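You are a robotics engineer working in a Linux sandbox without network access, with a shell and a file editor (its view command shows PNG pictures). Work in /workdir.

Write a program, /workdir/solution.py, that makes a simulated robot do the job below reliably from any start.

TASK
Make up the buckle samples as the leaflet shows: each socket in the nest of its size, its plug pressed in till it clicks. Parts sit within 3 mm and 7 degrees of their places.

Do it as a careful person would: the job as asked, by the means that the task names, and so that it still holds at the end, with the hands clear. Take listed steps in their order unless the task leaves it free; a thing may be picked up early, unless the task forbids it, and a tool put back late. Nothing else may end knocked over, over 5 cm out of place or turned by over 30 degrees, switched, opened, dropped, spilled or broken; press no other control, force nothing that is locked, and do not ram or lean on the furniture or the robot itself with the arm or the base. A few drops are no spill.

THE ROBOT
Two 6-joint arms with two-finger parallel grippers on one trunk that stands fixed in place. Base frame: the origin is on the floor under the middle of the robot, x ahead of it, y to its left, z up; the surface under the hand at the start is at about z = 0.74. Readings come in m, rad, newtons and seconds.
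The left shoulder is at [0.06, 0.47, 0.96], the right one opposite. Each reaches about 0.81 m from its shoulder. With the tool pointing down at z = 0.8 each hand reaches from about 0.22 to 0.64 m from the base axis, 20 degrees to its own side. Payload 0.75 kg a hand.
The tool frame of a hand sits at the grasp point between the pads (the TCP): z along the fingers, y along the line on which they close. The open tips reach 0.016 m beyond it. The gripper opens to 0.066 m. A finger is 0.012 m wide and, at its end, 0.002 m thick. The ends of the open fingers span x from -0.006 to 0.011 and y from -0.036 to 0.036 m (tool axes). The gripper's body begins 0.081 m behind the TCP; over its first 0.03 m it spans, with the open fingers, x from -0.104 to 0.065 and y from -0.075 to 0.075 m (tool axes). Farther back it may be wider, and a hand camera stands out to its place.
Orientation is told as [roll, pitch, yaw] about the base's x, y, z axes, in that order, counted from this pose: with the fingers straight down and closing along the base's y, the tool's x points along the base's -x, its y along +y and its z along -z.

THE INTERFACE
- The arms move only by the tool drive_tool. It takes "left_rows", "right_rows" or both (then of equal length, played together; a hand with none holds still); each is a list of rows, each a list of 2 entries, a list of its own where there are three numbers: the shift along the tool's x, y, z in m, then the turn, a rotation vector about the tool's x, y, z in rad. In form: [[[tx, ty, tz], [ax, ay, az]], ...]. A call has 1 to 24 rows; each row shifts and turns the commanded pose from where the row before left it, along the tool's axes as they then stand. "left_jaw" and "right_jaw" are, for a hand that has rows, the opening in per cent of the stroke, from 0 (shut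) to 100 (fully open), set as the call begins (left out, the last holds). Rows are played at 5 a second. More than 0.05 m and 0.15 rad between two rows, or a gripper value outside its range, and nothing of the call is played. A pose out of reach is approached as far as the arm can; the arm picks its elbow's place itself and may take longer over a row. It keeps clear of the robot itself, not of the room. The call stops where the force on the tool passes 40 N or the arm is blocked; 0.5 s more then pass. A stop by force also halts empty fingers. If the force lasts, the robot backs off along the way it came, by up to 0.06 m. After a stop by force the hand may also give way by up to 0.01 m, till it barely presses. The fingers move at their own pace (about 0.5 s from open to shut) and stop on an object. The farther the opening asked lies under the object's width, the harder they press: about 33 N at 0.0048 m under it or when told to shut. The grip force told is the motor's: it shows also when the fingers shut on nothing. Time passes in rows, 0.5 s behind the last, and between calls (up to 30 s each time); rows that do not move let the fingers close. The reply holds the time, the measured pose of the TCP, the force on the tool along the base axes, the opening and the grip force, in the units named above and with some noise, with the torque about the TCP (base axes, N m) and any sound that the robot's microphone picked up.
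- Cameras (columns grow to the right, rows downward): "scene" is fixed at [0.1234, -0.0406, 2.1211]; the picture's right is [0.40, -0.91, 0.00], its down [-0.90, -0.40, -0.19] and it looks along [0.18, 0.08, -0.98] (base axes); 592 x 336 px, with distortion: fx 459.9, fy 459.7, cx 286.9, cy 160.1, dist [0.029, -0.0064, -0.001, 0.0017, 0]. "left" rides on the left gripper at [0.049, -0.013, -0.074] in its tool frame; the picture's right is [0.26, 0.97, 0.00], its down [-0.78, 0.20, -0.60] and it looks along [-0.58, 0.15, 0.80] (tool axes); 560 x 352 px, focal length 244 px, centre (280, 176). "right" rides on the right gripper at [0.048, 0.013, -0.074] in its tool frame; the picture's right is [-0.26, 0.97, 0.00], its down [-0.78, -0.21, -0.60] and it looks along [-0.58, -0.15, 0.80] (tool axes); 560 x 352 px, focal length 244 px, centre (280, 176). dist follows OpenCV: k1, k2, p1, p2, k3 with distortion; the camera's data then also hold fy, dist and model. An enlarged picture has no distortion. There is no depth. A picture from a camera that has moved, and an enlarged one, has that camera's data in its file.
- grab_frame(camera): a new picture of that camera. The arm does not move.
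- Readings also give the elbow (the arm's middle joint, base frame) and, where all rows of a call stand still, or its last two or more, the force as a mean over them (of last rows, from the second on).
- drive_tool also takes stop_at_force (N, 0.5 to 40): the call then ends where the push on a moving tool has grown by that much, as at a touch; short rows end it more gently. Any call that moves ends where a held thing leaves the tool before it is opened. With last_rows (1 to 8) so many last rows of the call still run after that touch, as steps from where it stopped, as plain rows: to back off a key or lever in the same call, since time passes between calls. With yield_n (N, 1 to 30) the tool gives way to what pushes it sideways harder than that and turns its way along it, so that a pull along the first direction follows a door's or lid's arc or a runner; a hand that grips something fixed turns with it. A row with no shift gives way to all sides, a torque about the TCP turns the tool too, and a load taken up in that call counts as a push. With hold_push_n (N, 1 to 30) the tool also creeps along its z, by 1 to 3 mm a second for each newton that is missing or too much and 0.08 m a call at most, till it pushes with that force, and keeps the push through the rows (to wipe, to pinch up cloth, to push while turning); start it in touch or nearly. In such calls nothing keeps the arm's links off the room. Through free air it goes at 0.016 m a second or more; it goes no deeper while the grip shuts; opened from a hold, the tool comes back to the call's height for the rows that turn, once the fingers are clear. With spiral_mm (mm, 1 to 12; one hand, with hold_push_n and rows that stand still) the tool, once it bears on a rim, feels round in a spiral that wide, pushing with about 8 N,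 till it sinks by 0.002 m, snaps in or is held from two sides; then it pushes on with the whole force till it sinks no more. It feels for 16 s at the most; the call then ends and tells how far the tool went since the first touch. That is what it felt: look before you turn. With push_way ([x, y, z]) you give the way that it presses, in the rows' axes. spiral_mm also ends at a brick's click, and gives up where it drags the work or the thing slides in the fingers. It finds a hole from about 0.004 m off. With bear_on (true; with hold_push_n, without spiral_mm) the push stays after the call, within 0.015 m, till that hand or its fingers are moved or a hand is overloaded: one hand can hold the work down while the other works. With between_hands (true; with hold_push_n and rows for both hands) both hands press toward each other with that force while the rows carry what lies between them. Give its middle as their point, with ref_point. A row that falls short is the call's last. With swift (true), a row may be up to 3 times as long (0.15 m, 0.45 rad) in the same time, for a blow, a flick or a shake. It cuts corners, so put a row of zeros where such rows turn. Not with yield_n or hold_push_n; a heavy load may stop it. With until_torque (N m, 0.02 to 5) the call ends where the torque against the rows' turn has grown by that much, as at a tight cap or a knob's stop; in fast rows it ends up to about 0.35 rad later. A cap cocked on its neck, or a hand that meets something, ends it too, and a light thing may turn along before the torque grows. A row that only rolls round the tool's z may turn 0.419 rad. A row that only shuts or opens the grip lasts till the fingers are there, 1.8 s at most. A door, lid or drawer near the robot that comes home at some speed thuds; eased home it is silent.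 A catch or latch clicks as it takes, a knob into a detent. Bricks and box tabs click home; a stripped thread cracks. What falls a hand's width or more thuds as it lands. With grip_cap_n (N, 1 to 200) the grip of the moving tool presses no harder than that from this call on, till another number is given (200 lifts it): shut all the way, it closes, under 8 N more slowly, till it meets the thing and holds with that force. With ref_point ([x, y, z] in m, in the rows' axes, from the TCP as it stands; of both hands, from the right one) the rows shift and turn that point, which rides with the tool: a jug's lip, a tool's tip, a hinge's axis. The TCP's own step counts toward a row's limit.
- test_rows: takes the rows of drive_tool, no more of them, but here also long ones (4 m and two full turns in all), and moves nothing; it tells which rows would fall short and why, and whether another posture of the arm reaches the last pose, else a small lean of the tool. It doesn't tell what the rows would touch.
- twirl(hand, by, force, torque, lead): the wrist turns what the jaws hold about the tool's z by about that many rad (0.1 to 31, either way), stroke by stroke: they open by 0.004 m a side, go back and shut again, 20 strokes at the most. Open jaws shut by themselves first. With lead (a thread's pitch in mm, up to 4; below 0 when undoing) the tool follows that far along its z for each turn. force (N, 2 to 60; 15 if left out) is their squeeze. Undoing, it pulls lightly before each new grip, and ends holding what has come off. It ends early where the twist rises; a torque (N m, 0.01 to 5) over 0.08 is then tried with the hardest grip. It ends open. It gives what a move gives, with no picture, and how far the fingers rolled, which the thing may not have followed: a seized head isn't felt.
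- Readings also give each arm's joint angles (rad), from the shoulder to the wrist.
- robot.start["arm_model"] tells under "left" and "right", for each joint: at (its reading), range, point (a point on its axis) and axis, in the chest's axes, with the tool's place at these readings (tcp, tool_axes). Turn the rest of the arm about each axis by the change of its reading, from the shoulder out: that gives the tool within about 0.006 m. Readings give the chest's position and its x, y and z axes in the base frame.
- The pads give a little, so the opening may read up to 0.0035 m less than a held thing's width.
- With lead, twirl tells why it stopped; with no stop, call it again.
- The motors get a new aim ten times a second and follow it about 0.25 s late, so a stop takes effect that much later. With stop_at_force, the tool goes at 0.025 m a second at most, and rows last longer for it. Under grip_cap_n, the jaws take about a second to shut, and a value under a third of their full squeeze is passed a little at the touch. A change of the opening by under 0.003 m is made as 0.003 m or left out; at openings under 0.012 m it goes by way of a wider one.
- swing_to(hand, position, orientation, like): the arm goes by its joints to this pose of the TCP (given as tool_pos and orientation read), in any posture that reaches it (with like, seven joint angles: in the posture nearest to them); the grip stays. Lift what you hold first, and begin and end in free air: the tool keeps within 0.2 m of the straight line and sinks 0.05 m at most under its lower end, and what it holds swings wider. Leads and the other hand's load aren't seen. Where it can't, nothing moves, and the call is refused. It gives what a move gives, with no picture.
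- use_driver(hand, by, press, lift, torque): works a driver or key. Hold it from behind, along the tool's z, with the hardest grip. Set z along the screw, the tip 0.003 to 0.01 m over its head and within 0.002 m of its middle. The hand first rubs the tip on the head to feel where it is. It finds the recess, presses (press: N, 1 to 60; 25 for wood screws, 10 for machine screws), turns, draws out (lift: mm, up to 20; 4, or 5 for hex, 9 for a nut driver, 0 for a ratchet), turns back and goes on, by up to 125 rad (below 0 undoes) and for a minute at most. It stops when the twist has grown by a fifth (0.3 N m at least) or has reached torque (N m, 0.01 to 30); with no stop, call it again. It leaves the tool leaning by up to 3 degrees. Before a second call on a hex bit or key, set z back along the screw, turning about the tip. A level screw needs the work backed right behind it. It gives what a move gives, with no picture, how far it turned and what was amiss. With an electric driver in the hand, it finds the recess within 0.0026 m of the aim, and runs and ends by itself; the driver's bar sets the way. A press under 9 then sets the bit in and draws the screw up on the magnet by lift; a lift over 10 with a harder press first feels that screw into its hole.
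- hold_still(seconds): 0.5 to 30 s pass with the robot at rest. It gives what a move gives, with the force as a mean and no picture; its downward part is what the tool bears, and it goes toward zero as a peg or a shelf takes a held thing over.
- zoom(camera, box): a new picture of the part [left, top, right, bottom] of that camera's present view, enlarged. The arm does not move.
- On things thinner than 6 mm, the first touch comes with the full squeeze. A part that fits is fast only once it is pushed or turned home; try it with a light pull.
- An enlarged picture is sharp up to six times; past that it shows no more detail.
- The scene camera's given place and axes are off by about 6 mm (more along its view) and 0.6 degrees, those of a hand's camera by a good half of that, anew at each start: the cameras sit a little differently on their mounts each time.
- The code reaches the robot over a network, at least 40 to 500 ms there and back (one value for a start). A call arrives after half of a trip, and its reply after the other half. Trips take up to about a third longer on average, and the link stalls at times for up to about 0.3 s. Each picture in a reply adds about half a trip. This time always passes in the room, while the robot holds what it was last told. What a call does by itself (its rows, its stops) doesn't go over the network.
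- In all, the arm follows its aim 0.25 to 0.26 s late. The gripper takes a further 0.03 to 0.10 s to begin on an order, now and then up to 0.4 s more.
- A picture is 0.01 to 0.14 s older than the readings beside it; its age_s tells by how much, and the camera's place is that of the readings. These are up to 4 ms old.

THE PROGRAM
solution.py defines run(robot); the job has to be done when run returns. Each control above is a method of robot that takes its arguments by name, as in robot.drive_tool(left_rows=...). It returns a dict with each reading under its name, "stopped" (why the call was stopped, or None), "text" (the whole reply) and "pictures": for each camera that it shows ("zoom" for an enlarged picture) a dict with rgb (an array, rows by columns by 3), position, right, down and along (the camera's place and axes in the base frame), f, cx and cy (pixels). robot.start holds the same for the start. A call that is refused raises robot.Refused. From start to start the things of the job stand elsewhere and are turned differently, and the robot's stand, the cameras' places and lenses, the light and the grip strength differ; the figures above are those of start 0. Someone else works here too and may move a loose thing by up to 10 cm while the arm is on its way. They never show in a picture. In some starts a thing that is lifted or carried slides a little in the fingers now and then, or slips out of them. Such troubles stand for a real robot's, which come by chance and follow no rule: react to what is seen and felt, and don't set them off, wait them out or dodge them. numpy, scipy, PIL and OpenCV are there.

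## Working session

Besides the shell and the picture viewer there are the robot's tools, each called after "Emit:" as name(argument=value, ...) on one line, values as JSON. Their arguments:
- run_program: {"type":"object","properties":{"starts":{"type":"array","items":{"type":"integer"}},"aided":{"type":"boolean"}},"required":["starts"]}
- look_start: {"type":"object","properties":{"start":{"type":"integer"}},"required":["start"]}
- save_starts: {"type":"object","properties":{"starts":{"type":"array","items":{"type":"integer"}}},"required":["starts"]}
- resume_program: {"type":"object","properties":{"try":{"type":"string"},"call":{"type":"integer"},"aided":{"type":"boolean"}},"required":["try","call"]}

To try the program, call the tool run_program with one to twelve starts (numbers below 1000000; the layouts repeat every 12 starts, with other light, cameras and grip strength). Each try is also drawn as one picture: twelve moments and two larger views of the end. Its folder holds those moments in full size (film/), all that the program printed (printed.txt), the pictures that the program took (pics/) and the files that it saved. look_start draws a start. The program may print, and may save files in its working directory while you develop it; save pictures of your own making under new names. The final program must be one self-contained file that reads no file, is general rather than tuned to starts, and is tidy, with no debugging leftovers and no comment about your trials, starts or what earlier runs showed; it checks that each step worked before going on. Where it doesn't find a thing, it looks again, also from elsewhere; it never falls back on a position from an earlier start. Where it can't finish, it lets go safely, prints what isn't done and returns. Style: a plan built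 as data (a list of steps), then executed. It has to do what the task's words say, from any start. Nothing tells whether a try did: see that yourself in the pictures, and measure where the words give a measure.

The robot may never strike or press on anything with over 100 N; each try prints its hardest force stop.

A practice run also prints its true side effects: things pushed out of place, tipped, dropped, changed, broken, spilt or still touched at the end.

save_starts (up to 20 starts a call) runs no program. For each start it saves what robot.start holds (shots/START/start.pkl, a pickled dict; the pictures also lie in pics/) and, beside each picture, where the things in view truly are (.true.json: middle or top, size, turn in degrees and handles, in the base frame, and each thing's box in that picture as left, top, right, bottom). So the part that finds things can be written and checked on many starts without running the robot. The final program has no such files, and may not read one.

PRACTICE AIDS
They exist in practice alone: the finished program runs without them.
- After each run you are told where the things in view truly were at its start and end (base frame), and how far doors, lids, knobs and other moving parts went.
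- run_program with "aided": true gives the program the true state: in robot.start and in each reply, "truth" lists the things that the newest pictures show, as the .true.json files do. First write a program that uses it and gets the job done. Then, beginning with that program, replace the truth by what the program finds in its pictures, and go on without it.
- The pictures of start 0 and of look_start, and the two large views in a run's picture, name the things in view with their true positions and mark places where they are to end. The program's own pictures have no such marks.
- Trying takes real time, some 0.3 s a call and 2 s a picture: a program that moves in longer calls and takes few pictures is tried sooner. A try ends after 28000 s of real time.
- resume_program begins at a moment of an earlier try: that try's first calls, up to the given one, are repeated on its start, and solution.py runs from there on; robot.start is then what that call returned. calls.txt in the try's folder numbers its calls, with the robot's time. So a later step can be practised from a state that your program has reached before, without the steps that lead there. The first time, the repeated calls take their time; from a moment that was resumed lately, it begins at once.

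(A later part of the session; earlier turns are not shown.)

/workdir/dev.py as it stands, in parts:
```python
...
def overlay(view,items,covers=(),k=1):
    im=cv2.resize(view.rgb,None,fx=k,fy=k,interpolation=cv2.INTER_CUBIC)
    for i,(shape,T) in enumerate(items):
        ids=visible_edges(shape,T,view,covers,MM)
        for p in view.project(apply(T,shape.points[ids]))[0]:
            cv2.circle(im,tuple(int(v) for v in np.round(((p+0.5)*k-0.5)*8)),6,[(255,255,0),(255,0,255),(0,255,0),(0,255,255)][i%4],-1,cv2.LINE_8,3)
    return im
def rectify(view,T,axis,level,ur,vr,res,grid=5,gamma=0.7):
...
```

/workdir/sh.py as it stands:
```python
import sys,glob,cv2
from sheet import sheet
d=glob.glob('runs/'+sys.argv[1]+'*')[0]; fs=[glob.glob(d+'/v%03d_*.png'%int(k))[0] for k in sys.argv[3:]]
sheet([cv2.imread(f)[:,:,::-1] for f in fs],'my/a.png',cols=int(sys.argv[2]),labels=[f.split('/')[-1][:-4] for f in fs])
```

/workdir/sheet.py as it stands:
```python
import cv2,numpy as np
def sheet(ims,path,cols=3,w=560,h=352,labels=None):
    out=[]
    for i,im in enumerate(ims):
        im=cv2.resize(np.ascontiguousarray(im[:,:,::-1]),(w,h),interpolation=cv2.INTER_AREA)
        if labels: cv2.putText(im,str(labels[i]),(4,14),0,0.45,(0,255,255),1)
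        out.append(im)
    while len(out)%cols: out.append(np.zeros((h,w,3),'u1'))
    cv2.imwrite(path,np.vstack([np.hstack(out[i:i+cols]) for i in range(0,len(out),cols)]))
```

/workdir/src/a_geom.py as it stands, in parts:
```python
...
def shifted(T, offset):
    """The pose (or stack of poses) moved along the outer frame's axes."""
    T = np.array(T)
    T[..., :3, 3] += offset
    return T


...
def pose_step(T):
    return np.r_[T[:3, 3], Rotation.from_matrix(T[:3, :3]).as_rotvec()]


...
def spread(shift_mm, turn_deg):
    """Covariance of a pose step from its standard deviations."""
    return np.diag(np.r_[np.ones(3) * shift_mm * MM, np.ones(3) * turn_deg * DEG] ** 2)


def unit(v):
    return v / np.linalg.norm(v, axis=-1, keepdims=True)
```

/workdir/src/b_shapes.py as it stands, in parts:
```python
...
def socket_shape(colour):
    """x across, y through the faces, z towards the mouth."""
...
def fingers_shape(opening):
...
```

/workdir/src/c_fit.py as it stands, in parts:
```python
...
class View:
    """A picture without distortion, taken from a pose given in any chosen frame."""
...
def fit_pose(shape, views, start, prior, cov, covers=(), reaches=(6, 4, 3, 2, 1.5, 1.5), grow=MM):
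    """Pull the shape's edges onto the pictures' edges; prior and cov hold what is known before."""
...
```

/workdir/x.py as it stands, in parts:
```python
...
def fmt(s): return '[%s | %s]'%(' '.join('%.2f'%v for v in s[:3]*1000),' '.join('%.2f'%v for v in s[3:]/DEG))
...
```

```bash
cd /workdir; for s in 0 4; do grep -v '^see\|^held\|^\.\|^at grasp\|^closed' runs/020_start$s/printed.txt | sed 's/  trial //; s/hover/h/; s/down/d/;s/slid/s/' | cut -c1-150; done
```

```text
mount 0.9484404302318925 [ 0.051 -0.015 -0.07 ]
[  9.725   2.643  -6.611 -30.942   3.949   5.147] [ 0.534 -0.003  0.751]
mount 0.9821340736245715 [ 0.048  0.012 -0.074]
[  8.905   5.077  -5.719 -32.213  -2.983  43.847] [ 0.536 -0.002  0.751]
===== white socket l E skew0 op+12 [5 lo 0.48 1.87 0.1 0.71][5 lo 1.02 0.78 0.1 1.27] c0.0
(5, 1, 3, 0) aim 0.0 -0.0 h -0.3 -1.6 5.7 d -1.7 -2.0 -1.1 s -0.6 0.4 -1.9 out 7.9
(5, -1, 3, 0) aim 0.2 0.0 h -1.4 -0.3 3.5 d 0.0 2.5 1.3 s 0.2 2.4 -0.9 out 1.4
(5, 1, 3, 2) aim -0.2 0.1 h 1.5 -1.3 6.6 d -0.1 -2.2 -1.2 s -1.1 -0.7 -7.7 IN 1.9
(5, -1, 3, 2) aim 0.4 0.3 h -0.4 0.8 3.9 d 2.1 4.1 3.8 s 0.9 0.6 -0.1 out 0.0
(5, 1, 0, 0) aim -0.2 -0.4 h -0.2 -1.6 2.1 d -0.1 -1.5 1.4 s 1.5 0.9 -0.1 out 1.6
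(5, -1, 0, 0) aim -0.2 0.0 h 0.7 2.3 6.0 d -0.2 1.2 -0.3 s 0.5 2.1 -0.6 out 0.3
(5, 1, 3, 0) aim -0.7 -0.1 h -0.8 -2.1 3.1 d -0.2 -1.5 1.6 s -0.6 -0.1 -6.1 IN 2.8
  deep [-0.37 0.56 -10.48 | -0.19 0.02 0.09] of 12.0
  push 8 [-0.66 0.49 -12.68 | -0.08 0.03 0.01] [-2.3, 3.0, 10.0] 
  eased [-0.68 0.36 -8.76 | -0.29 0.15 0.09]
  seen [-0.39 0.97 -8.24 | 0.73 -0.04 -0.05]
in nest [0.10 0.27 0.05 | 2.52 0.45 0.37]
===== red socket l E skew0 op+12 [15 lo 0.89 1.09 -0.1 0.91][15 lo 1.05 0.74 0.2 1.16] c0.1
(5, 1, 3, 0) aim -0.4 -0.2 h 0.5 -0.8 3.9 d -1.6 -2.8 4.1 s 0.4 0.3 -5.5 IN -1.6
(5, -1, 3, 0) aim -0.2 -0.1 h -2.0 1.1 8.7 d 0.4 1.1 -2.2 s 0.7 0.7 -8.6 IN 2.0
(5, 1, 3, 2) aim 0.1 0.3 h 0.2 -1.6 5.5 d 0.1 -2.5 0.6 s 0.6 0.6 -5.0 IN -2.5
(5, -1, 3, 2) aim -0.0 0.4 h 0.1 3.6 3.0 d 1.3 1.9 -1.3 s 0.6 1.2 -9.2 IN 2.8
(5, 1, 0, 0) aim -0.2 0.1 h -1.1 -1.5 4.0 d -1.4 -3.7 0.4 s -0.2 -2.2 -0.3 out -0.5
(5, -1, 0, 0) aim 0.3 0.0 h 0.1 2.0 5.6 d 0.1 1.5 -2.0 s -0.0 0.5 -4.2 IN 3.2
  deep [-0.03 -0.21 -12.15 | -0.07 -0.10 0.01] of 12.0
  push 8 [-0.18 -0.36 -12.47 | -0.27 -0.11 -0.09] [-7.5, 6.6, 14.6] 
  eased [-0.09 -0.16 -12.10 | -0.25 -0.18 -0.08]
  seen [-0.29 -2.61 -12.33 | -2.62 0.48 -0.35]
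in nest [-0.48 -0.91 -0.13 | -2.67 0.52 -0.21]
===== blue socket l F skew0 op+12 [35 hi 1.01 0.98 -0.6 1.44][35 hi 1.10 0.77 -0.6 0.99] c1.0
(5, 1, 3, 0) aim -0.2 -0.3 h -1.3 -1.9 4.8 d -1.6 -2.2 4.7 s -2.0 -1.8 4.5 out 3.0
(5, -1, 3, 0) aim -0.1 0.1 h 0.4 1.2 4.3 d 0.5 -1.5 3.6 s 0.3 -2.6 3.4 out 11.4
(5, 1, 3, 2) aim -0.3 -0.1 h -1.2 -2.1 5.0 d -2.3 -2.3 4.9 s -2.4 -1.8 4.7 out 2.1
(5, -1, 3, 2) aim -0.0 0.2 h -0.5 -0.2 4.6 d -1.3 0.0 4.4 s -2.8 -2.4 4.2 out 7.3
(5, 1, 0, 0) aim 0.1 0.1 h -0.9 -1.1 5.9 d -1.7 -2.2 4.9 s -1.8 -2.4 4.6 out 0.5
(5, -1, 0, 0) aim -0.2 -0.0 h -0.7 1.6 4.6 d -1.2 0.4 4.7 s -3.2 -2.4 4.4 out 6.4
(5, 1, 3, 0) aim 0.2 0.4 h 0.6 -1.3 3.8 d 0.4 -1.7 3.8 s 0.5 -1.9 3.7 out 3.3
(5, -1, 3, 0) aim -0.4 0.5 h -1.0 1.7 5.3 d -2.4 -0.3 4.4 s -3.3 -1.6 4.2 out 8.8
(5, 1, 3, 2) aim 0.4 0.2 h 0.2 -2.1 5.2 d 0.6 -2.2 3.9 s 0.7 -2.4 3.7 out 4.0
(5, -1, 3, 2) aim 0.1 -0.1 h 0.5 0.3 4.8 d -1.2 -0.1 4.4 s -2.7 -2.4 4.2 out 9.1
  deep [-4.79 -5.28 3.93 | -0.79 1.47 0.29] of 12.0
  push 8 [-5.72 -5.76 4.06 | -0.90 1.72 0.40] [4.0, -1.2, 10.8] 
  eased [-6.12 -6.18 4.39 | -0.96 1.94 0.53]
  seen [-5.85 -6.18 4.32 | -1.02 1.50 0.76]
in nest [0.84 5.23 -0.12 | -0.28 0.80 0.37]
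===== blue plug r F skew0 op+12 [50 hi 0.57 1.99 1.5 0.72][50 hi 1.14 0.73 0.9 0.93] c1.7
(0, 1, 0, 0) aim 0.4 0.6 h -2.2 1.2 12.2 d -5.1 1.9 11.2 s -5.1 1.9 11.2 out 15.4
(0, 1, 0, 0) aim 0.5 0.4 h -3.9 1.7 11.1 d -3.9 2.3 10.9 s -3.9 2.3 10.9 out 20.1
(0, 1, 0, 0) aim 0.1 -0.4 h -2.4 1.4 11.0 d -2.4 3.0 11.0 s -2.4 3.0 11.0 out 23.6
(0, 1, 0, 0) aim -0.0 0.2 h -1.5 2.9 11.2 d -2.2 4.1 10.5 s -2.2 4.1 10.5 out 28.2
(0, 1, 0, 0) aim -0.4 0.1 h 13.3 -4.7 -30.0 d 8.6 -2.2 -25.3 s 8.6 -2.2 -25.3 IN 0.3
  deep [12.05 1.59 -34.68 | -0.16 -1.49 -0.46] of 29.4
  push 10 [11.80 2.05 -35.01 | 0.23 -1.51 -0.33] [-1.4, -0.3, 17.1] 
  push 16 [11.82 2.07 -35.11 | 0.34 -1.54 -0.38] [8.3, 7.9, 20.5] 
  push 22 [11.82 2.20 -35.22 | 0.26 -1.75 -0.30] [8.6, 7.0, 25.8] 
  push 28 [12.74 1.07 -39.28 | 0.17 -2.00 -0.43] [-2.1, 2.0, 30.6] 
  push 34 [13.93 1.03 -41.14 | 0.43 -2.45 -0.15] [1.5, 5.7, 32.6] 
  eased [14.32 0.96 -41.23 | 0.64 -2.73 -0.27]
  seen [11.93 4.73 -37.68 | -0.44 1.09 -0.77]
in nest [-1.91 -5.61 -1.73 | -1.10 0.51 -1.33]
===== green socket r F skew0 op+12 [30 lo 0.81 1.34 0.6 0.87][30 lo 1.08 0.75 0.5 1.06] c0.8
(5, 1, 3, 0) aim 0.1 0.2 h -2.0 -1.1 5.8 d 1.6 -0.7 -2.4 s 1.3 -0.6 -8.9 IN 4.3
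(5, -1, 3, 0) aim -0.4 -0.2 h -0.1 1.5 4.7 d -3.1 2.3 3.7 s -1.4 0.3 0.5 out 1.5
(5, 1, 3, 2) aim -0.1 -0.4 h 0.1 -4.4 0.7 d -2.0 -0.2 0.6 s -2.6 1.1 0.6 out 6.4
(5, -1, 3, 2) aim 0.5 -0.1 h 0.4 0.9 2.3 d -0.2 1.2 2.6 s 1.5 -0.1 -4.0 IN -2.4
(5, 1, 0, 0) aim 0.1 -0.1 h -1.0 0.7 8.4 d 1.3 0.0 -4.5 s 0.9 0.1 -5.5 IN 3.9
(5, -1, 0, 0) aim 0.5 0.4 h 0.7 1.4 4.3 d -1.9 2.2 5.0 s 0.1 1.8 0.9 out -1.4
(5, 1, 3, 0) aim 0.2 -0.7 h 0.1 -4.8 1.0 d -1.4 -2.0 1.5 s -2.3 0.2 0.7 out 5.1
(5, -1, 3, 0) aim 0.0 0.2 h 0.4 1.0 4.1 d -1.0 3.3 4.1 s 1.5 0.2 -5.1 IN -2.8
  deep [0.81 0.25 -7.60 | 0.35 0.12 0.34] of 12.0
  push 8 [1.40 0.08 -10.84 | 0.32 0.15 0.26] [1.5, 1.3, 8.6] 
  eased [1.40 0.13 -10.70 | 0.43 0.26 0.13]
  seen [1.14 0.24 -11.33 | -0.06 0.17 0.01]
in nest [1.29 0.04 0.62 | 0.24 0.17 0.02]
===== green plug r E skew0 op+12 [25 lo 0.41 2.01 -0.7 0.72][25 lo 1.04 0.74 -0.4 1.09] c0.5
(0, 1, 0, 0) aim 0.3 -0.2 h 1.2 0.5 3.3 d -1.0 0.7 -1.6 s -1.0 0.7 -1.6 out 2.7
(0, 1, 0, 0) aim 0.5 -0.4 h -0.3 -1.1 5.1 d -1.3 -1.0 -1.9 s -1.3 -1.0 -1.9 out 2.3
(0, 1, 0, 0) aim -0.2 0.3 h -0.9 -1.2 1.8 d 0.6 -1.5 -5.4 s 0.6 -1.5 -5.4 IN 2.7
  deep [0.14 -2.22 -29.13 | -0.10 -0.02 0.02] of 31.8
  push 10 [0.10 -1.68 -29.59 | 0.26 0.04 0.03] [-4.2, -3.7, 14.2] 
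  push 16 [-0.14 -1.59 -30.84 | 0.07 -0.02 -0.20] [-2.7, -3.5, 18.4] SNAP
: snap
  eased [0.07 -1.23 -29.42 | 0.07 -0.07 -0.23]
  seen [-0.93 -1.85 -31.02 | -0.87 1.20 1.14]
in nest [0.74 -0.53 0.37 | -0.57 0.31 0.56]
===== black socket r E skew0 op+6 [35 lo 1.10 0.74 0.4 0.80][35 lo 0.78 1.35 -0.7 0.67] c2.4
(5, 1, 3, 0) aim 0.0 0.6 h -0.4 -1.3 4.4 d 0.4 -0.7 -0.4 s -0.1 0.2 -3.4 IN 0.7
(5, -1, 3, 0) aim 0.1 -0.2 h -0.0 1.2 4.5 d -1.3 1.2 -0.6 s -0.2 0.9 -8.6 IN 2.4
(5, 1, 3, 2) aim -0.1 -0.3 h 0.1 -2.3 5.9 d 1.8 -2.8 1.9 s 0.2 0.7 -3.4 IN -0.2
(5, -1, 3, 2) aim -0.4 0.2 h -2.3 2.8 2.6 d -0.8 2.0 -1.0 s -0.0 0.8 -7.2 IN 2.7
(5, 1, 0, 0) aim 0.2 0.4 h -0.4 -2.5 5.7 d 0.5 -2.7 2.3 s -0.5 0.7 -0.8 out -0.7
(5, -1, 0, 0) aim -0.2 0.5 h -1.0 1.3 3.6 d 0.4 1.7 -0.5 s 0.6 0.7 -4.5 IN 2.7
  deep [-0.03 0.16 -12.08 | 0.08 -0.11 -0.03] of 12.0
  push 8 [0.27 0.10 -12.71 | -0.10 -0.11 -0.17] [-6.6, -5.6, 13.0] 
  eased [0.65 0.11 -12.46 | -0.18 -0.07 -0.07]
  seen [0.33 -3.13 -11.13 | -5.01 -0.47 0.48]
in nest [0.57 -0.53 -0.36 | -1.02 0.06 -0.48]
===== black plug r F skew0 op+12 [10 lo 0.50 1.76 0.2 0.75][10 lo 1.00 0.74 0.2 1.31] c0.4
(0, 1, 0, 0) aim -0.1 0.5 h -0.7 1.0 3.5 d -0.0 1.9 -1.3 s -0.0 1.9 -1.3 out 3.4
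(0, 1, 0, 0) aim -0.1 -0.2 h 0.7 -0.1 5.5 d -0.2 0.8 -1.3 s -0.2 0.8 -1.3 out 2.6
(0, 1, 0, 0) aim 0.1 0.3 h -1.3 0.7 5.8 d -0.4 0.9 -1.4 s -0.4 0.9 -1.4 out 2.8
(0, 1, 0, 0) aim 0.0 -0.2 h 1.5 -1.0 1.1 d 0.0 1.2 -1.4 s 0.0 1.2 -1.4 out 3.9
(0, 1, 0, 0) aim -0.4 -0.4 h 0.5 0.1 3.6 d 0.4 -1.3 -6.2 s 0.4 -1.3 -6.2 IN 1.8
  deep [0.42 -1.30 -32.41 | -0.11 -0.03 -0.48] of 36.6
  push 10 [0.29 -2.11 -36.48 | -0.20 0.01 -0.53] [8.1, 3.6, 14.0] 
  push 16 [0.71 -2.45 -36.39 | -0.19 -0.11 -0.44] [8.8, 6.7, 9.3] 
  push 22 [0.96 -2.23 -37.34 | -0.27 -0.14 -0.51] [-4.8, -3.1, 17.1] SNAP
: snap
  eased [0.58 -2.24 -36.93 | -0.25 -0.02 -0.53]
  seen [2.41 -0.09 -36.70 | 0.31 -3.23 -0.43]
in nest [0.88 -0.53 0.17 | 0.16 -0.33 -0.52]
mount 0.9856851419714368 [ 0.048 -0.016 -0.073]
[-10.637   3.124  -2.316  29.251 -23.359   9.654] [0.537 0.001 0.751]
mount 0.9856400934894991 [ 0.047  0.012 -0.077]
[ 25.336   9.035 -11.468 -77.642  -7.822  -1.382] [ 0.537 -0.001  0.751]
===== white socket l E skew0 op+12 [30 lo 1.09 0.77 0.2 0.80][30 lo 0.79 1.33 0.5 0.69] c0.4
(5, 1, 3, 0) aim -0.2 -0.1 h -0.9 -1.6 5.2 d -0.3 0.3 -0.8 s -0.2 2.3 -1.4 out 9.4
(5, -1, 3, 0) aim 0.5 0.2 h 0.4 1.8 4.3 d 0.4 1.5 0.1 s 0.8 1.5 0.0 out 2.2
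(5, 1, 3, 2) aim -0.5 -0.0 h 0.1 -0.5 4.7 d -0.1 -0.5 -0.1 s -1.4 0.8 -6.8 IN 2.8
(5, -1, 3, 2) aim -0.2 0.0 h 0.2 2.3 5.4 d 1.5 2.6 0.9 s -1.6 -0.6 -4.7 IN -0.5
(5, 1, 0, 0) aim -0.5 0.1 h -0.5 -1.7 3.2 d -1.0 -2.1 -1.9 s -0.7 -1.1 -5.3 IN 4.0
(5, -1, 0, 0) aim 0.1 0.5 h 0.4 1.3 4.6 d 0.1 2.3 0.5 s -0.3 1.8 -0.4 out 1.2
(5, 1, 3, 0) aim 0.1 0.2 h 0.5 -1.0 4.1 d 1.0 -0.5 0.3 s 1.8 2.0 -0.1 out 8.2
(5, -1, 3, 0) aim -0.4 0.7 h -0.6 1.9 5.3 d -0.2 2.6 1.1 s -1.3 -0.2 -2.9 IN 0.0
  deep [-0.79 -0.10 -10.11 | 0.10 -0.27 -0.05] of 12.0
  push 8 [-1.52 0.47 -12.31 | 0.20 -0.20 -0.23] [-2.9, 2.7, 10.2] 
  eased [-1.10 0.33 -12.11 | 0.20 -0.16 -0.31]
  seen [-1.05 -0.54 -12.13 | -1.45 -0.39 -0.55]
in nest [-0.15 0.44 -0.38 | 1.27 0.09 0.02]
===== red socket l E skew0 op+12 [15 lo 0.43 1.98 0.3 0.54][15 lo 1.05 0.73 0.2 1.17] c0.2
(5, 1, 3, 0) aim -0.6 0.3 h -1.3 -1.9 -0.7 d -1.4 -2.7 -0.7 s 0.1 -0.1 -5.5 IN 1.2
(5, -1, 3, 0) aim -0.1 -0.3 h 1.1 2.3 5.4 d 1.2 2.5 3.4 s -1.5 0.3 -0.7 out 0.8
(5, 1, 3, 2) aim -0.2 -0.2 h -0.2 -2.2 7.4 d -0.8 -2.5 -1.3 s -0.0 0.1 -9.7 IN 1.6
(5, -1, 3, 2) aim 0.1 -0.0 h 0.1 0.7 2.9 d 0.3 1.6 2.2 s 1.0 -0.5 -2.1 IN -0.2
(5, 1, 0, 0) aim 0.4 -0.5 h -0.8 -4.1 -0.4 d 0.5 -2.3 2.2 s 3.1 1.3 -0.7 out 1.8
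(5, -1, 0, 0) aim -0.0 -0.3 h -1.6 0.8 2.6 d -1.4 1.4 -0.7 s -1.3 1.0 -0.5 out 2.1
(5, 1, 3, 0) aim 0.2 -0.6 h 0.6 -2.0 2.0 d -0.4 -3.1 -1.1 s 0.2 0.3 -6.7 IN 2.9
  deep [-0.03 0.43 -12.65 | 0.13 0.16 -0.17] of 12.0
  push 8 [0.04 0.69 -12.71 | 0.40 0.14 -0.22] [-7.7, 7.0, 11.7] 
  eased [0.64 0.89 -12.74 | 0.45 0.06 -0.24]
  seen [0.35 2.04 -12.42 | 2.07 -0.16 -0.36]
in nest [0.41 1.01 -0.44 | 2.79 -0.31 -0.23]
===== blue socket l E skew0 op+12 [30 hi 0.87 1.19 0.4 1.47][30 hi 1.09 0.73 0.5 1.03] c0.5
(5, 1, 3, 0) aim -0.1 0.1 h 0.3 -1.2 2.5 d -1.0 -1.7 2.5 s -0.9 -1.7 2.3 out 3.2
(5, -1, 3, 0) aim -0.4 0.3 h -1.1 2.6 2.8 d 0.6 1.4 -4.7 s 0.4 1.3 -8.5 IN 1.8
(5, 1, 3, 2) aim 0.1 0.3 h 1.0 -1.8 4.3 d -1.4 -2.4 4.4 s -0.9 -0.5 2.2 out 2.6
(5, -1, 3, 2) aim 0.3 -0.3 h -0.0 0.8 6.9 d -0.3 0.8 -1.9 s -0.4 1.1 -7.5 IN 4.3
(5, 1, 0, 0) aim -0.2 -0.1 h -0.2 -1.4 5.3 d -1.0 -2.3 2.4 s -0.8 -2.0 2.3 out -0.3
(5, -1, 0, 0) aim 0.2 0.3 h -0.6 1.2 5.0 d -3.0 -0.3 3.3 s -4.1 -2.1 3.3 out 5.7
(5, 1, 3, 0) aim -0.2 -0.2 h -0.6 -1.2 2.8 d -0.9 -2.3 2.7 s -0.8 -2.5 2.5 out 2.3
(5, -1, 3, 0) aim -0.2 -0.2 h -0.8 1.7 4.7 d 0.4 1.3 -7.5 s 0.2 1.1 -8.1 IN 4.0
  deep [-0.35 0.64 -8.80 | -0.19 -0.31 -0.28] of 12.0
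  push 8 [-0.31 0.35 -8.80 | -0.37 -0.41 -0.08] [-8.0, 11.2, 13.4] 
  eased [-0.34 0.57 -8.82 | -0.34 -0.49 -0.12]
  seen [-0.75 0.65 -8.91 | -0.28 -0.63 0.01]
in nest [-0.10 -0.14 0.79 | -0.61 -0.39 0.24]
===== blue plug r F skew0 op+12 [50 hi 1.09 0.88 0.9 1.40][50 hi 1.14 0.74 0.9 0.92] c1.5
(0, 1, 0, 0) aim -0.1 -0.0 h -0.7 1.9 8.7 d -0.0 0.4 -2.5 s -0.0 0.4 -2.5 IN 3.0
  deep [-2.72 4.33 -9.99 | 0.37 1.20 -0.43] of 29.4
  push 10 [1.52 0.80 -26.28 | -0.09 -0.01 -0.08] [-1.1, -2.2, 4.2] 
  push 16 [1.54 0.76 -26.47 | -0.20 -0.12 -0.27] [0.8, 2.3, 3.7] 
  push 22 [1.61 0.31 -26.69 | 0.06 -0.30 0.07] [7.6, 6.0, 8.4] 
  push 28 [1.84 -0.08 -26.89 | 0.19 -0.37 0.08] [1.1, 3.2, 15.0] 
  push 34 [2.27 -0.58 -28.11 | 0.15 -0.65 0.30] [-7.3, -1.2, 19.9] SNAP
: snap
  eased [1.96 -0.37 -27.51 | 0.17 -0.48 0.11]
  seen [2.37 1.45 -27.28 | 2.30 0.95 1.02]
in nest [1.16 -0.91 0.47 | 0.80 0.25 -1.05]
===== green socket r E skew0 op+12 [40 lo 1.09 0.80 0.3 0.57][40 lo 0.95 1.05 -0.8 0.81] c1.3
(5, 1, 3, 0) aim 0.6 -0.2 h 0.1 -1.5 4.0 d 1.3 -2.6 -0.7 s 0.6 -0.2 -7.2 IN 3.0
(5, -1, 3, 0) aim -0.1 0.1 h -0.5 1.4 5.8 d 0.5 0.4 0.2 s 0.1 -0.1 -4.4 IN -1.3
(5, 1, 3, 2) aim -0.3 -0.1 h -1.0 -0.9 5.8 d -0.3 -1.2 -0.5 s 0.5 -0.7 -10.1 IN 2.5
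(5, -1, 3, 2) aim 0.0 0.2 h -1.6 2.7 7.1 d -0.4 2.4 1.3 s 0.2 -1.0 -1.9 out 0.8
(5, 1, 0, 0) aim -0.4 0.4 h 0.4 -1.6 4.8 d -0.0 -0.1 -3.2 s -0.4 0.5 -4.6 IN 4.7
(5, -1, 0, 0) aim -0.1 0.1 h -0.7 2.3 7.6 d -2.1 1.7 2.6 s 0.5 -0.3 -1.4 out -2.5
(5, 1, 3, 0) aim 0.3 0.2 h -0.1 -1.7 4.7 d -0.6 -2.3 -0.3 s 0.6 -0.3 -9.1 IN 2.0
  deep [-0.42 0.09 -12.09 | 0.02 0.04 0.63] of 12.0
  push 8 [-0.42 0.38 -12.37 | 0.23 -0.06 0.79] [-6.2, -7.4, 12.1] 
  eased [-0.51 0.39 -12.20 | 0.20 -0.03 0.78]
  seen [-0.42 1.35 -12.29 | 1.29 0.15 1.08]
in nest [-0.43 0.34 -0.01 | 1.24 0.17 0.76]
===== green plug r E skew0 op+12 [25 hi 0.81 1.24 0.1 1.52][25 hi 1.02 0.77 -0.4 1.07] c0.5
(0, 1, 0, 0) aim 0.3 0.1 h 1.0 -0.6 6.0 d 2.0 -3.2 2.2 s 2.0 -3.2 2.2 out 6.6
(0, 1, 0, 0) aim -0.0 0.1 h -0.6 0.7 2.0 d -0.7 0.7 -5.7 s -0.7 0.7 -5.7 IN 0.6
  deep [-0.25 0.45 -27.42 | -0.14 -0.08 0.25] of 31.8
  push 10 [-0.24 0.28 -28.08 | -0.32 -0.32 0.31] [6.3, 5.9, 13.9] 
  push 16 [-0.27 0.22 -28.26 | -0.13 -0.23 0.20] [-6.7, -6.2, 15.8] 
  push 22 [-0.48 0.38 -29.31 | -0.12 -0.26 0.26] [1.1, 1.9, 23.3] SNAP
: snap
  eased [-0.32 0.55 -28.85 | -0.12 -0.35 0.29]
  seen [-0.39 0.49 -28.79 | -0.15 -0.29 0.30]
in nest [-0.06 -0.15 1.11 | -1.35 0.88 0.09]
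===== black socket r F skew0 op+12 [25 lo 1.11 0.68 0.4 1.24][25 lo 0.91 1.04 0.4 1.02] c0.7
(5, 1, 3, 0) aim -0.3 0.4 h 0.3 -0.5 3.4 d -0.6 0.5 -0.2 s -0.9 0.6 -5.3 IN -1.1
(5, -1, 3, 0) aim -0.2 -0.4 h -0.3 1.0 4.1 d -0.8 0.5 -1.3 s -1.1 1.4 -9.1 IN 2.3
(5, 1, 3, 2) aim 0.6 -0.0 h 0.7 -2.3 4.9 d 1.9 -2.9 3.5 s -1.1 0.8 -4.1 IN -1.6
(5, -1, 3, 2) aim -0.4 0.6 h 0.1 1.1 4.9 d -0.8 0.7 -1.4 s -1.5 1.1 -8.7 IN 1.3
(5, 1, 0, 0) aim -0.1 0.3 h 0.8 -0.8 5.7 d 1.3 -2.5 2.5 s -0.9 0.9 -4.0 IN -3.2
(5, -1, 0, 0) aim -0.2 -0.1 h 0.4 0.4 5.4 d -0.5 1.2 -1.5 s -0.6 0.9 -5.3 IN 2.5
  deep [-0.66 0.39 -11.53 | 0.05 0.05 0.02] of 12.0
  push 8 [-0.17 0.22 -11.91 | -0.05 -0.07 0.12] [0.1, -0.7, 11.8] 
  eased [-0.11 0.61 -11.65 | 0.08 -0.07 0.16]
  seen [-1.17 -0.30 -11.37 | -0.61 0.68 -0.29]
in nest [-1.50 0.03 0.95 | -0.10 1.28 -0.19]
===== black plug r F skew0 op+12 [10 lo 0.77 1.25 0.2 1.11][10 lo 1.00 0.74 0.2 1.31] c0.5
(0, 1, 0, 0) aim -0.5 -0.6 h 0.5 -1.1 2.6 d -1.7 0.7 -1.1 s -1.7 0.7 -1.1 out 2.4
(0, 1, 0, 0) aim -0.3 -0.0 h -0.4 -0.8 3.3 d -1.7 1.2 -1.0 s -1.7 1.2 -1.0 out 2.8
(0, 1, 0, 0) aim 0.2 0.7 h 1.5 -0.9 -0.1 d -0.5 2.1 -0.7 s -0.5 2.1 -0.7 out 1.9
(0, 1, 0, 0) aim -0.3 0.3 h 0.5 0.5 4.8 d 0.6 0.3 -4.1 s 0.6 0.3 -4.1 IN 1.0
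  deep [-0.16 0.32 -31.08 | -0.11 0.03 -0.03] of 36.6
  push 10 [0.94 -1.49 -36.09 | -0.34 -0.16 0.05] [-7.2, -4.0, 9.5] 
  push 16 [0.08 -0.56 -37.40 | -0.38 -0.00 -0.02] [2.6, 2.9, 16.0] SNAP
: snap
  eased [0.04 -0.73 -37.12 | -0.53 -0.04 0.00]
  seen [4.36 0.94 -36.21 | -1.89 -1.64 -0.72]
in nest [1.92 -0.77 1.38 | -0.16 -1.13 0.03]
```

```bash
cd /workdir && ls runs/020_start0 | grep 'png' | sed -n 28,50p | tr '\n' ' '; sed -n '/== blue socket/,/== blue plug/p' runs/020_start0/printed.txt | grep '^see\|^held' | cut -c1-140; python3 sh.py 020_start0 3 33 34 35 36 37 38 39 40 41
```

```text
v027_red_socket.png v028_fixture.png v029_blue_socket.png v030_blue_socket.png v031_held.png v032_held.png v033_fixture.png v034_held.png v035_fixture.png v036_held.png v037_fixture.png v038_blue_socket.png v039_fixture.png v040_blue_plug.png v041_blue_plug.png v042_held.png v043_held.png v044_blue_socket.png v045_held.png v046_blue_socket.png v047_held.png v048_blue_socket.png v049_blue_plug.png see blue socket 0.76 261 innov [0.47 -0.79 -0.34 | -0.24 -0.06 0.52] sd [0.08 0.11 0.45 | 0.26 0.21 0.15]
see blue socket 0.80 272 innov [0.10 -0.86 1.66 | 0.06 -0.02 -0.07] sd [0.08 0.08 0.33 | 0.21 0.21 0.14]
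held 0.74 200 innov [0.65 -0.39 0.65 | 1.20 0.86 0.34] sd [0.18 0.11 0.30 | 0.28 0.56 0.20]
held 0.70 204 innov [0.10 0.02 0.15 | -0.13 -0.09 0.09] sd [0.20 0.13 0.28 | 0.31 0.62 0.20]
see fixture 0.78 283 innov [-0.27 -1.17 -2.32 | -0.27 0.10 0.09] sd [0.21 0.09 0.30 | 0.27 0.22 0.10]
held 0.71 205 innov [0.02 -0.00 0.00 | -0.01 -0.04 0.03] sd [0.20 0.12 0.28 | 0.30 0.63 0.19]
see fixture 0.77 275 innov [-0.12 -0.16 -0.38 | -0.14 -0.06 0.09] sd [0.23 0.07 0.25 | 0.27 0.22 0.10]
held 0.72 207 innov [0.04 -0.02 -0.06 | -0.06 -0.42 0.21] sd [0.19 0.11 0.29 | 0.27 0.57 0.19]
see fixture 0.81 270 innov [0.04 -0.05 -0.13 | -0.07 -0.07 0.03] sd [0.19 0.09 0.26 | 0.26 0.21 0.10]
see blue socket 0.48 369 innov [0.70 5.14 -0.24 | -0.30 0.85 0.43] sd [0.09 0.13 0.97 | 0.12 0.33 0.18]
see fixture 0.74 395 innov [0.17 0.38 -0.06 | 0.03 -0.07 0.08] sd [0.19 0.09 0.30 | 0.26 0.21 0.09]
```

View /workdir/my/a.png

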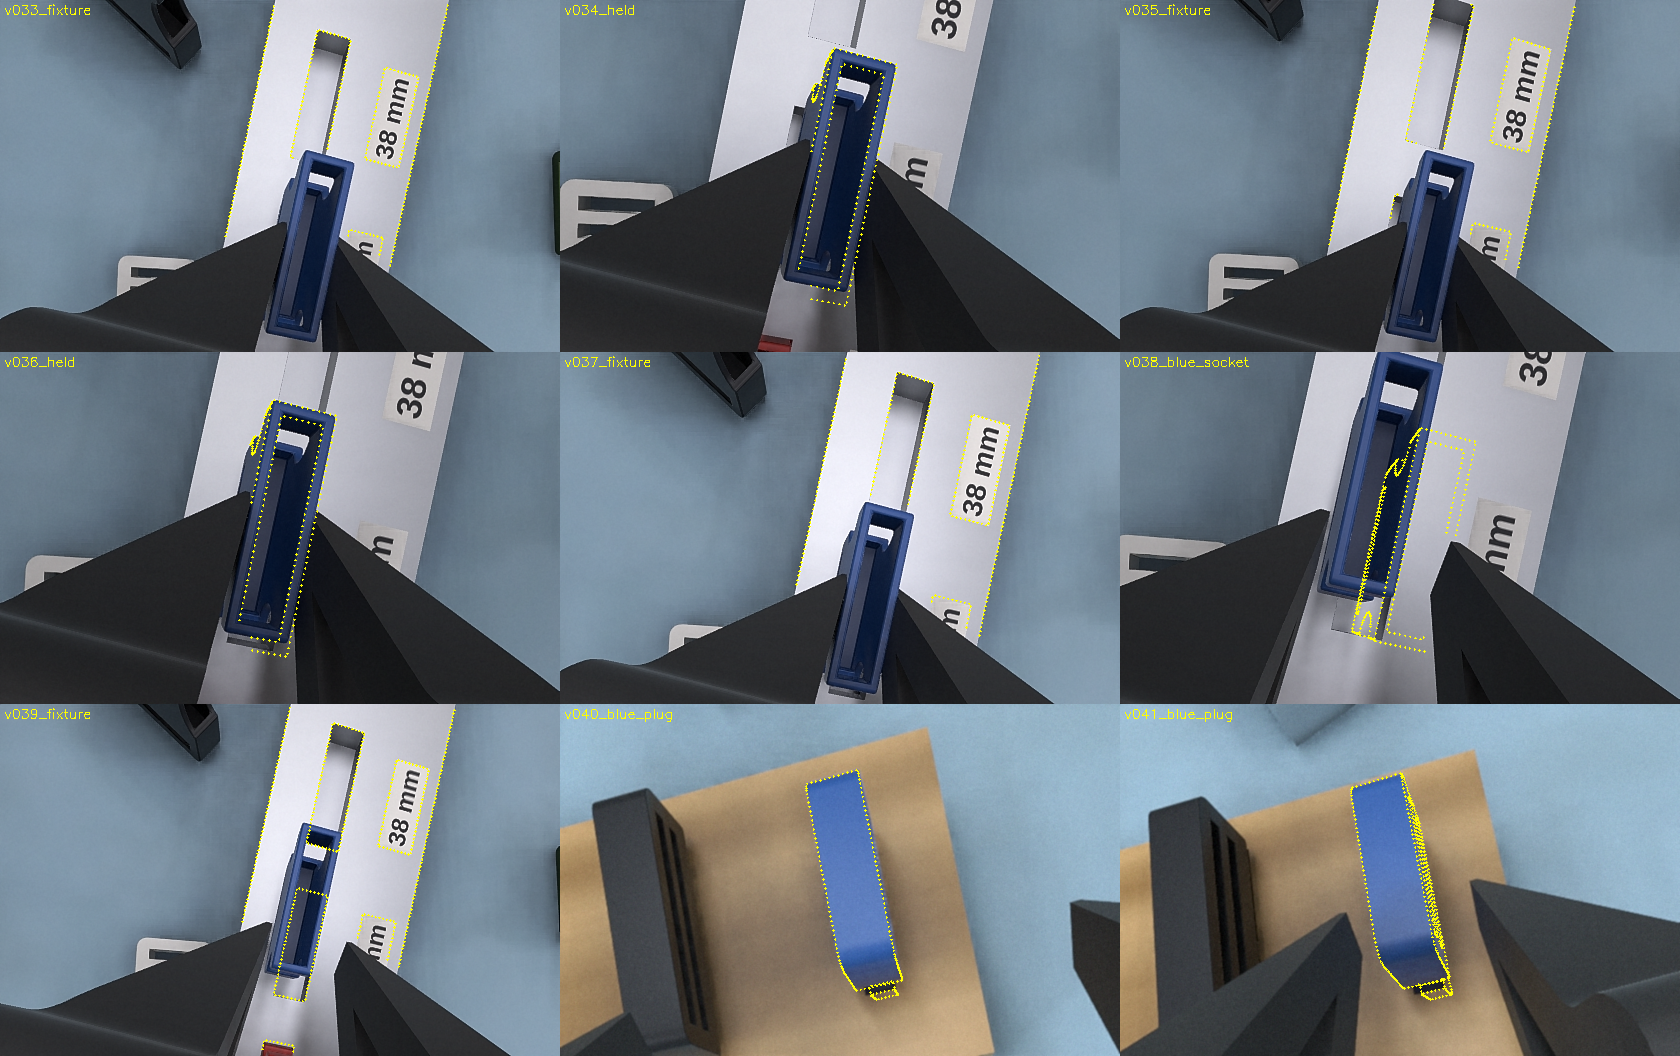

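```bash
cd /workdir && cat > t1.py <<'E'
from x import *
def load(path):
    rgb,f,c,T,items=pickle.load(open(glob.glob(path)[0],'rb')); return View(dict(rgb=rgb,f=f,cx=c[0]+.5,cy=c[1]+.5),T),items
if __name__=='__main__':
    sh=socket_shape('blue'); ims=[]
    for n,op in ((30,23.8),(34,10.6)):
        v,(T,)=load(f'runs/020_start0/v{n:03d}*.pkl'); cov=fingers_shape(op).solids
        ray=unit(T[:3,3]+T[:3,2]*.022-v.T[:3,3]); best=None
        for d in range(-2,8):
            U=shifted(T,ray*d*MM); f=fit_pose(sh,[v],U,U,spread(1.2,3),cov); print(n,d,'%.2f'%f.score,f.count,fmt(pose_step(inv(T)@f.pose)))
            if d==5: best=f.pose
        ims+= [overlay(v,[(sh,T)],cov,2)[:,300:900],overlay(v,[(sh,best)],cov,2)[:,300:900]]
    sheet(ims,'my/a.png',cols=4)
E
python3 t1.py; cat sheet.py
```

```text
30 -2 0.83 248 [0.00 -0.15 1.82 | 0.32 -0.05 0.14]
30 -1 0.83 248 [-0.01 -0.14 1.73 | 0.31 -0.07 0.14]
30 0 0.83 249 [-0.01 -0.13 1.60 | 0.31 -0.08 0.13]
30 1 0.80 256 [0.01 -0.03 0.63 | 0.23 0.01 0.07]
30 2 0.80 268 [0.01 0.06 0.09 | 0.24 -0.03 -0.04]
30 3 0.77 288 [0.08 0.15 -2.27 | -0.78 -0.23 0.23]
30 4 0.74 285 [0.07 0.17 -2.14 | -0.47 -0.20 0.01]
30 5 0.72 268 [-0.00 0.24 -3.68 | 0.09 -0.08 -0.02]
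30 6 0.73 234 [-0.03 0.54 -3.72 | 0.48 -0.04 -0.82]
30 7 0.68 250 [-1.09 1.03 -4.70 | 0.68 0.49 0.49]
34 -2 0.70 206 [0.13 -0.06 0.20 | -0.07 -0.32 -0.08]
34 -1 0.70 205 [0.04 -0.02 0.09 | -0.03 -0.09 -0.04]
34 0 0.71 205 [0.00 -0.00 0.00 | -0.00 -0.00 -0.00]
34 1 0.71 204 [-0.04 0.02 -0.09 | 0.01 0.08 0.03]
34 2 0.73 207 [-0.48 0.11 -1.65 | -0.18 -0.19 -0.10]
34 3 0.73 213 [-0.56 0.16 -1.75 | -0.09 0.02 -0.06]
34 4 0.60 214 [0.08 0.38 -3.72 | -0.93 1.36 0.24]
34 5 0.58 211 [-0.37 0.58 -5.15 | -1.11 1.11 0.39]
34 6 0.67 222 [-1.12 0.44 -4.06 | -0.90 -0.59 -0.04]
34 7 0.62 218 [-1.30 0.69 -5.51 | -1.02 0.58 0.25]
import cv2,numpy as np
def sheet(ims,path,cols=3,w=560,h=352,labels=None):
    out=[]
    for i,im in enumerate(ims):
        im=cv2.resize(np.ascontiguousarray(im[:,:,::-1]),(w,h),interpolation=cv2.INTER_AREA)
        if labels: cv2.putText(im,str(labels[i]),(4,14),0,0.45,(0,255,255),1)
        out.append(im)
    while len(out)%cols: out.append(np.zeros((h,w,3),'u1'))
    cv2.imwrite(path,np.vstack([np.hstack(out[i:i+cols]) for i in range(0,len(out),cols)]))
```

View /workdir/my/a.png

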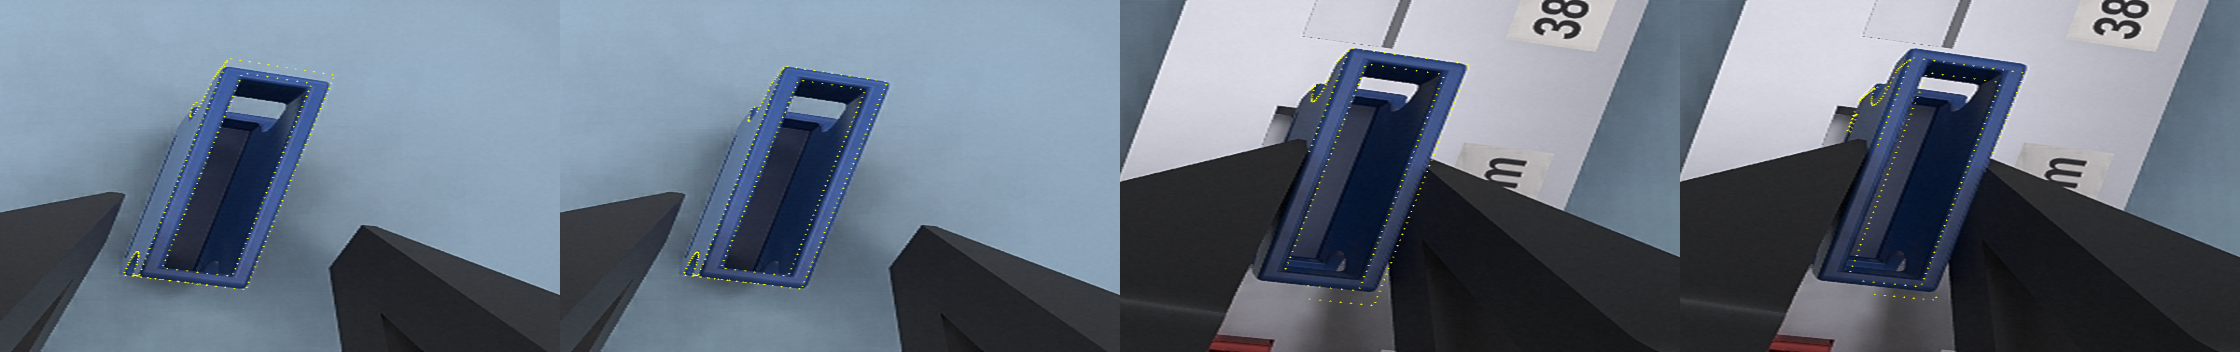

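```bash
cd /workdir && python3 - <<'E'
import json
for t in json.load(open('shots/2/pics/000_scene.true.json'))['things']: print(t['name'],t['size'],t['foot_top_z'])
E
cat > t2.py <<'E'
from t1 import *
sh=socket_shape('blue'); ims=[]
v,(T,)=load('runs/020_start0/v030*.pkl'); ray=unit(T[:3,3]+T[:3,2]*.022-v.T[:3,3]); U=shifted(T,ray*.0037)
a=rectify(v,U,2,22.4,(-26,26),(-11,11),0.04,grid=2,gamma=0.6)
v,(T,)=load('runs/020_start0/v029*.pkl')
b=rectify(v,T,2,22.4,(-26,26),(-11,11),0.04,grid=2,gamma=0.6)
cv2.imwrite('my/a.png',np.vstack([a,b])[:,:,::-1])
E
python3 t2.py
```

```text
white buckle socket [0.03, 0.011, 0.04] [0.74, 0.78]
red buckle socket [0.035, 0.011, 0.042] [0.74, 0.782]
blue buckle socket [0.042, 0.012, 0.045] [0.74, 0.785]
green buckle socket [0.048, 0.012, 0.047] [0.74, 0.787]
black buckle socket [0.06, 0.013, 0.052] [0.74, 0.792]
white buckle plug [0.03, 0.011, 0.047] [0.74, 0.751]
red buckle plug [0.035, 0.011, 0.049] [0.74, 0.751]
blue buckle plug [0.042, 0.012, 0.052] [0.752, 0.804]
green buckle plug [0.048, 0.012, 0.054] [0.75, 0.804]
black buckle plug [0.06, 0.013, 0.059] [0.745, 0.804]
plug holder [0.084, 0.24, 0.036] [0.74, 0.776]
socket holder [0.084, 0.24, 0.016] [0.74, 0.756]
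```

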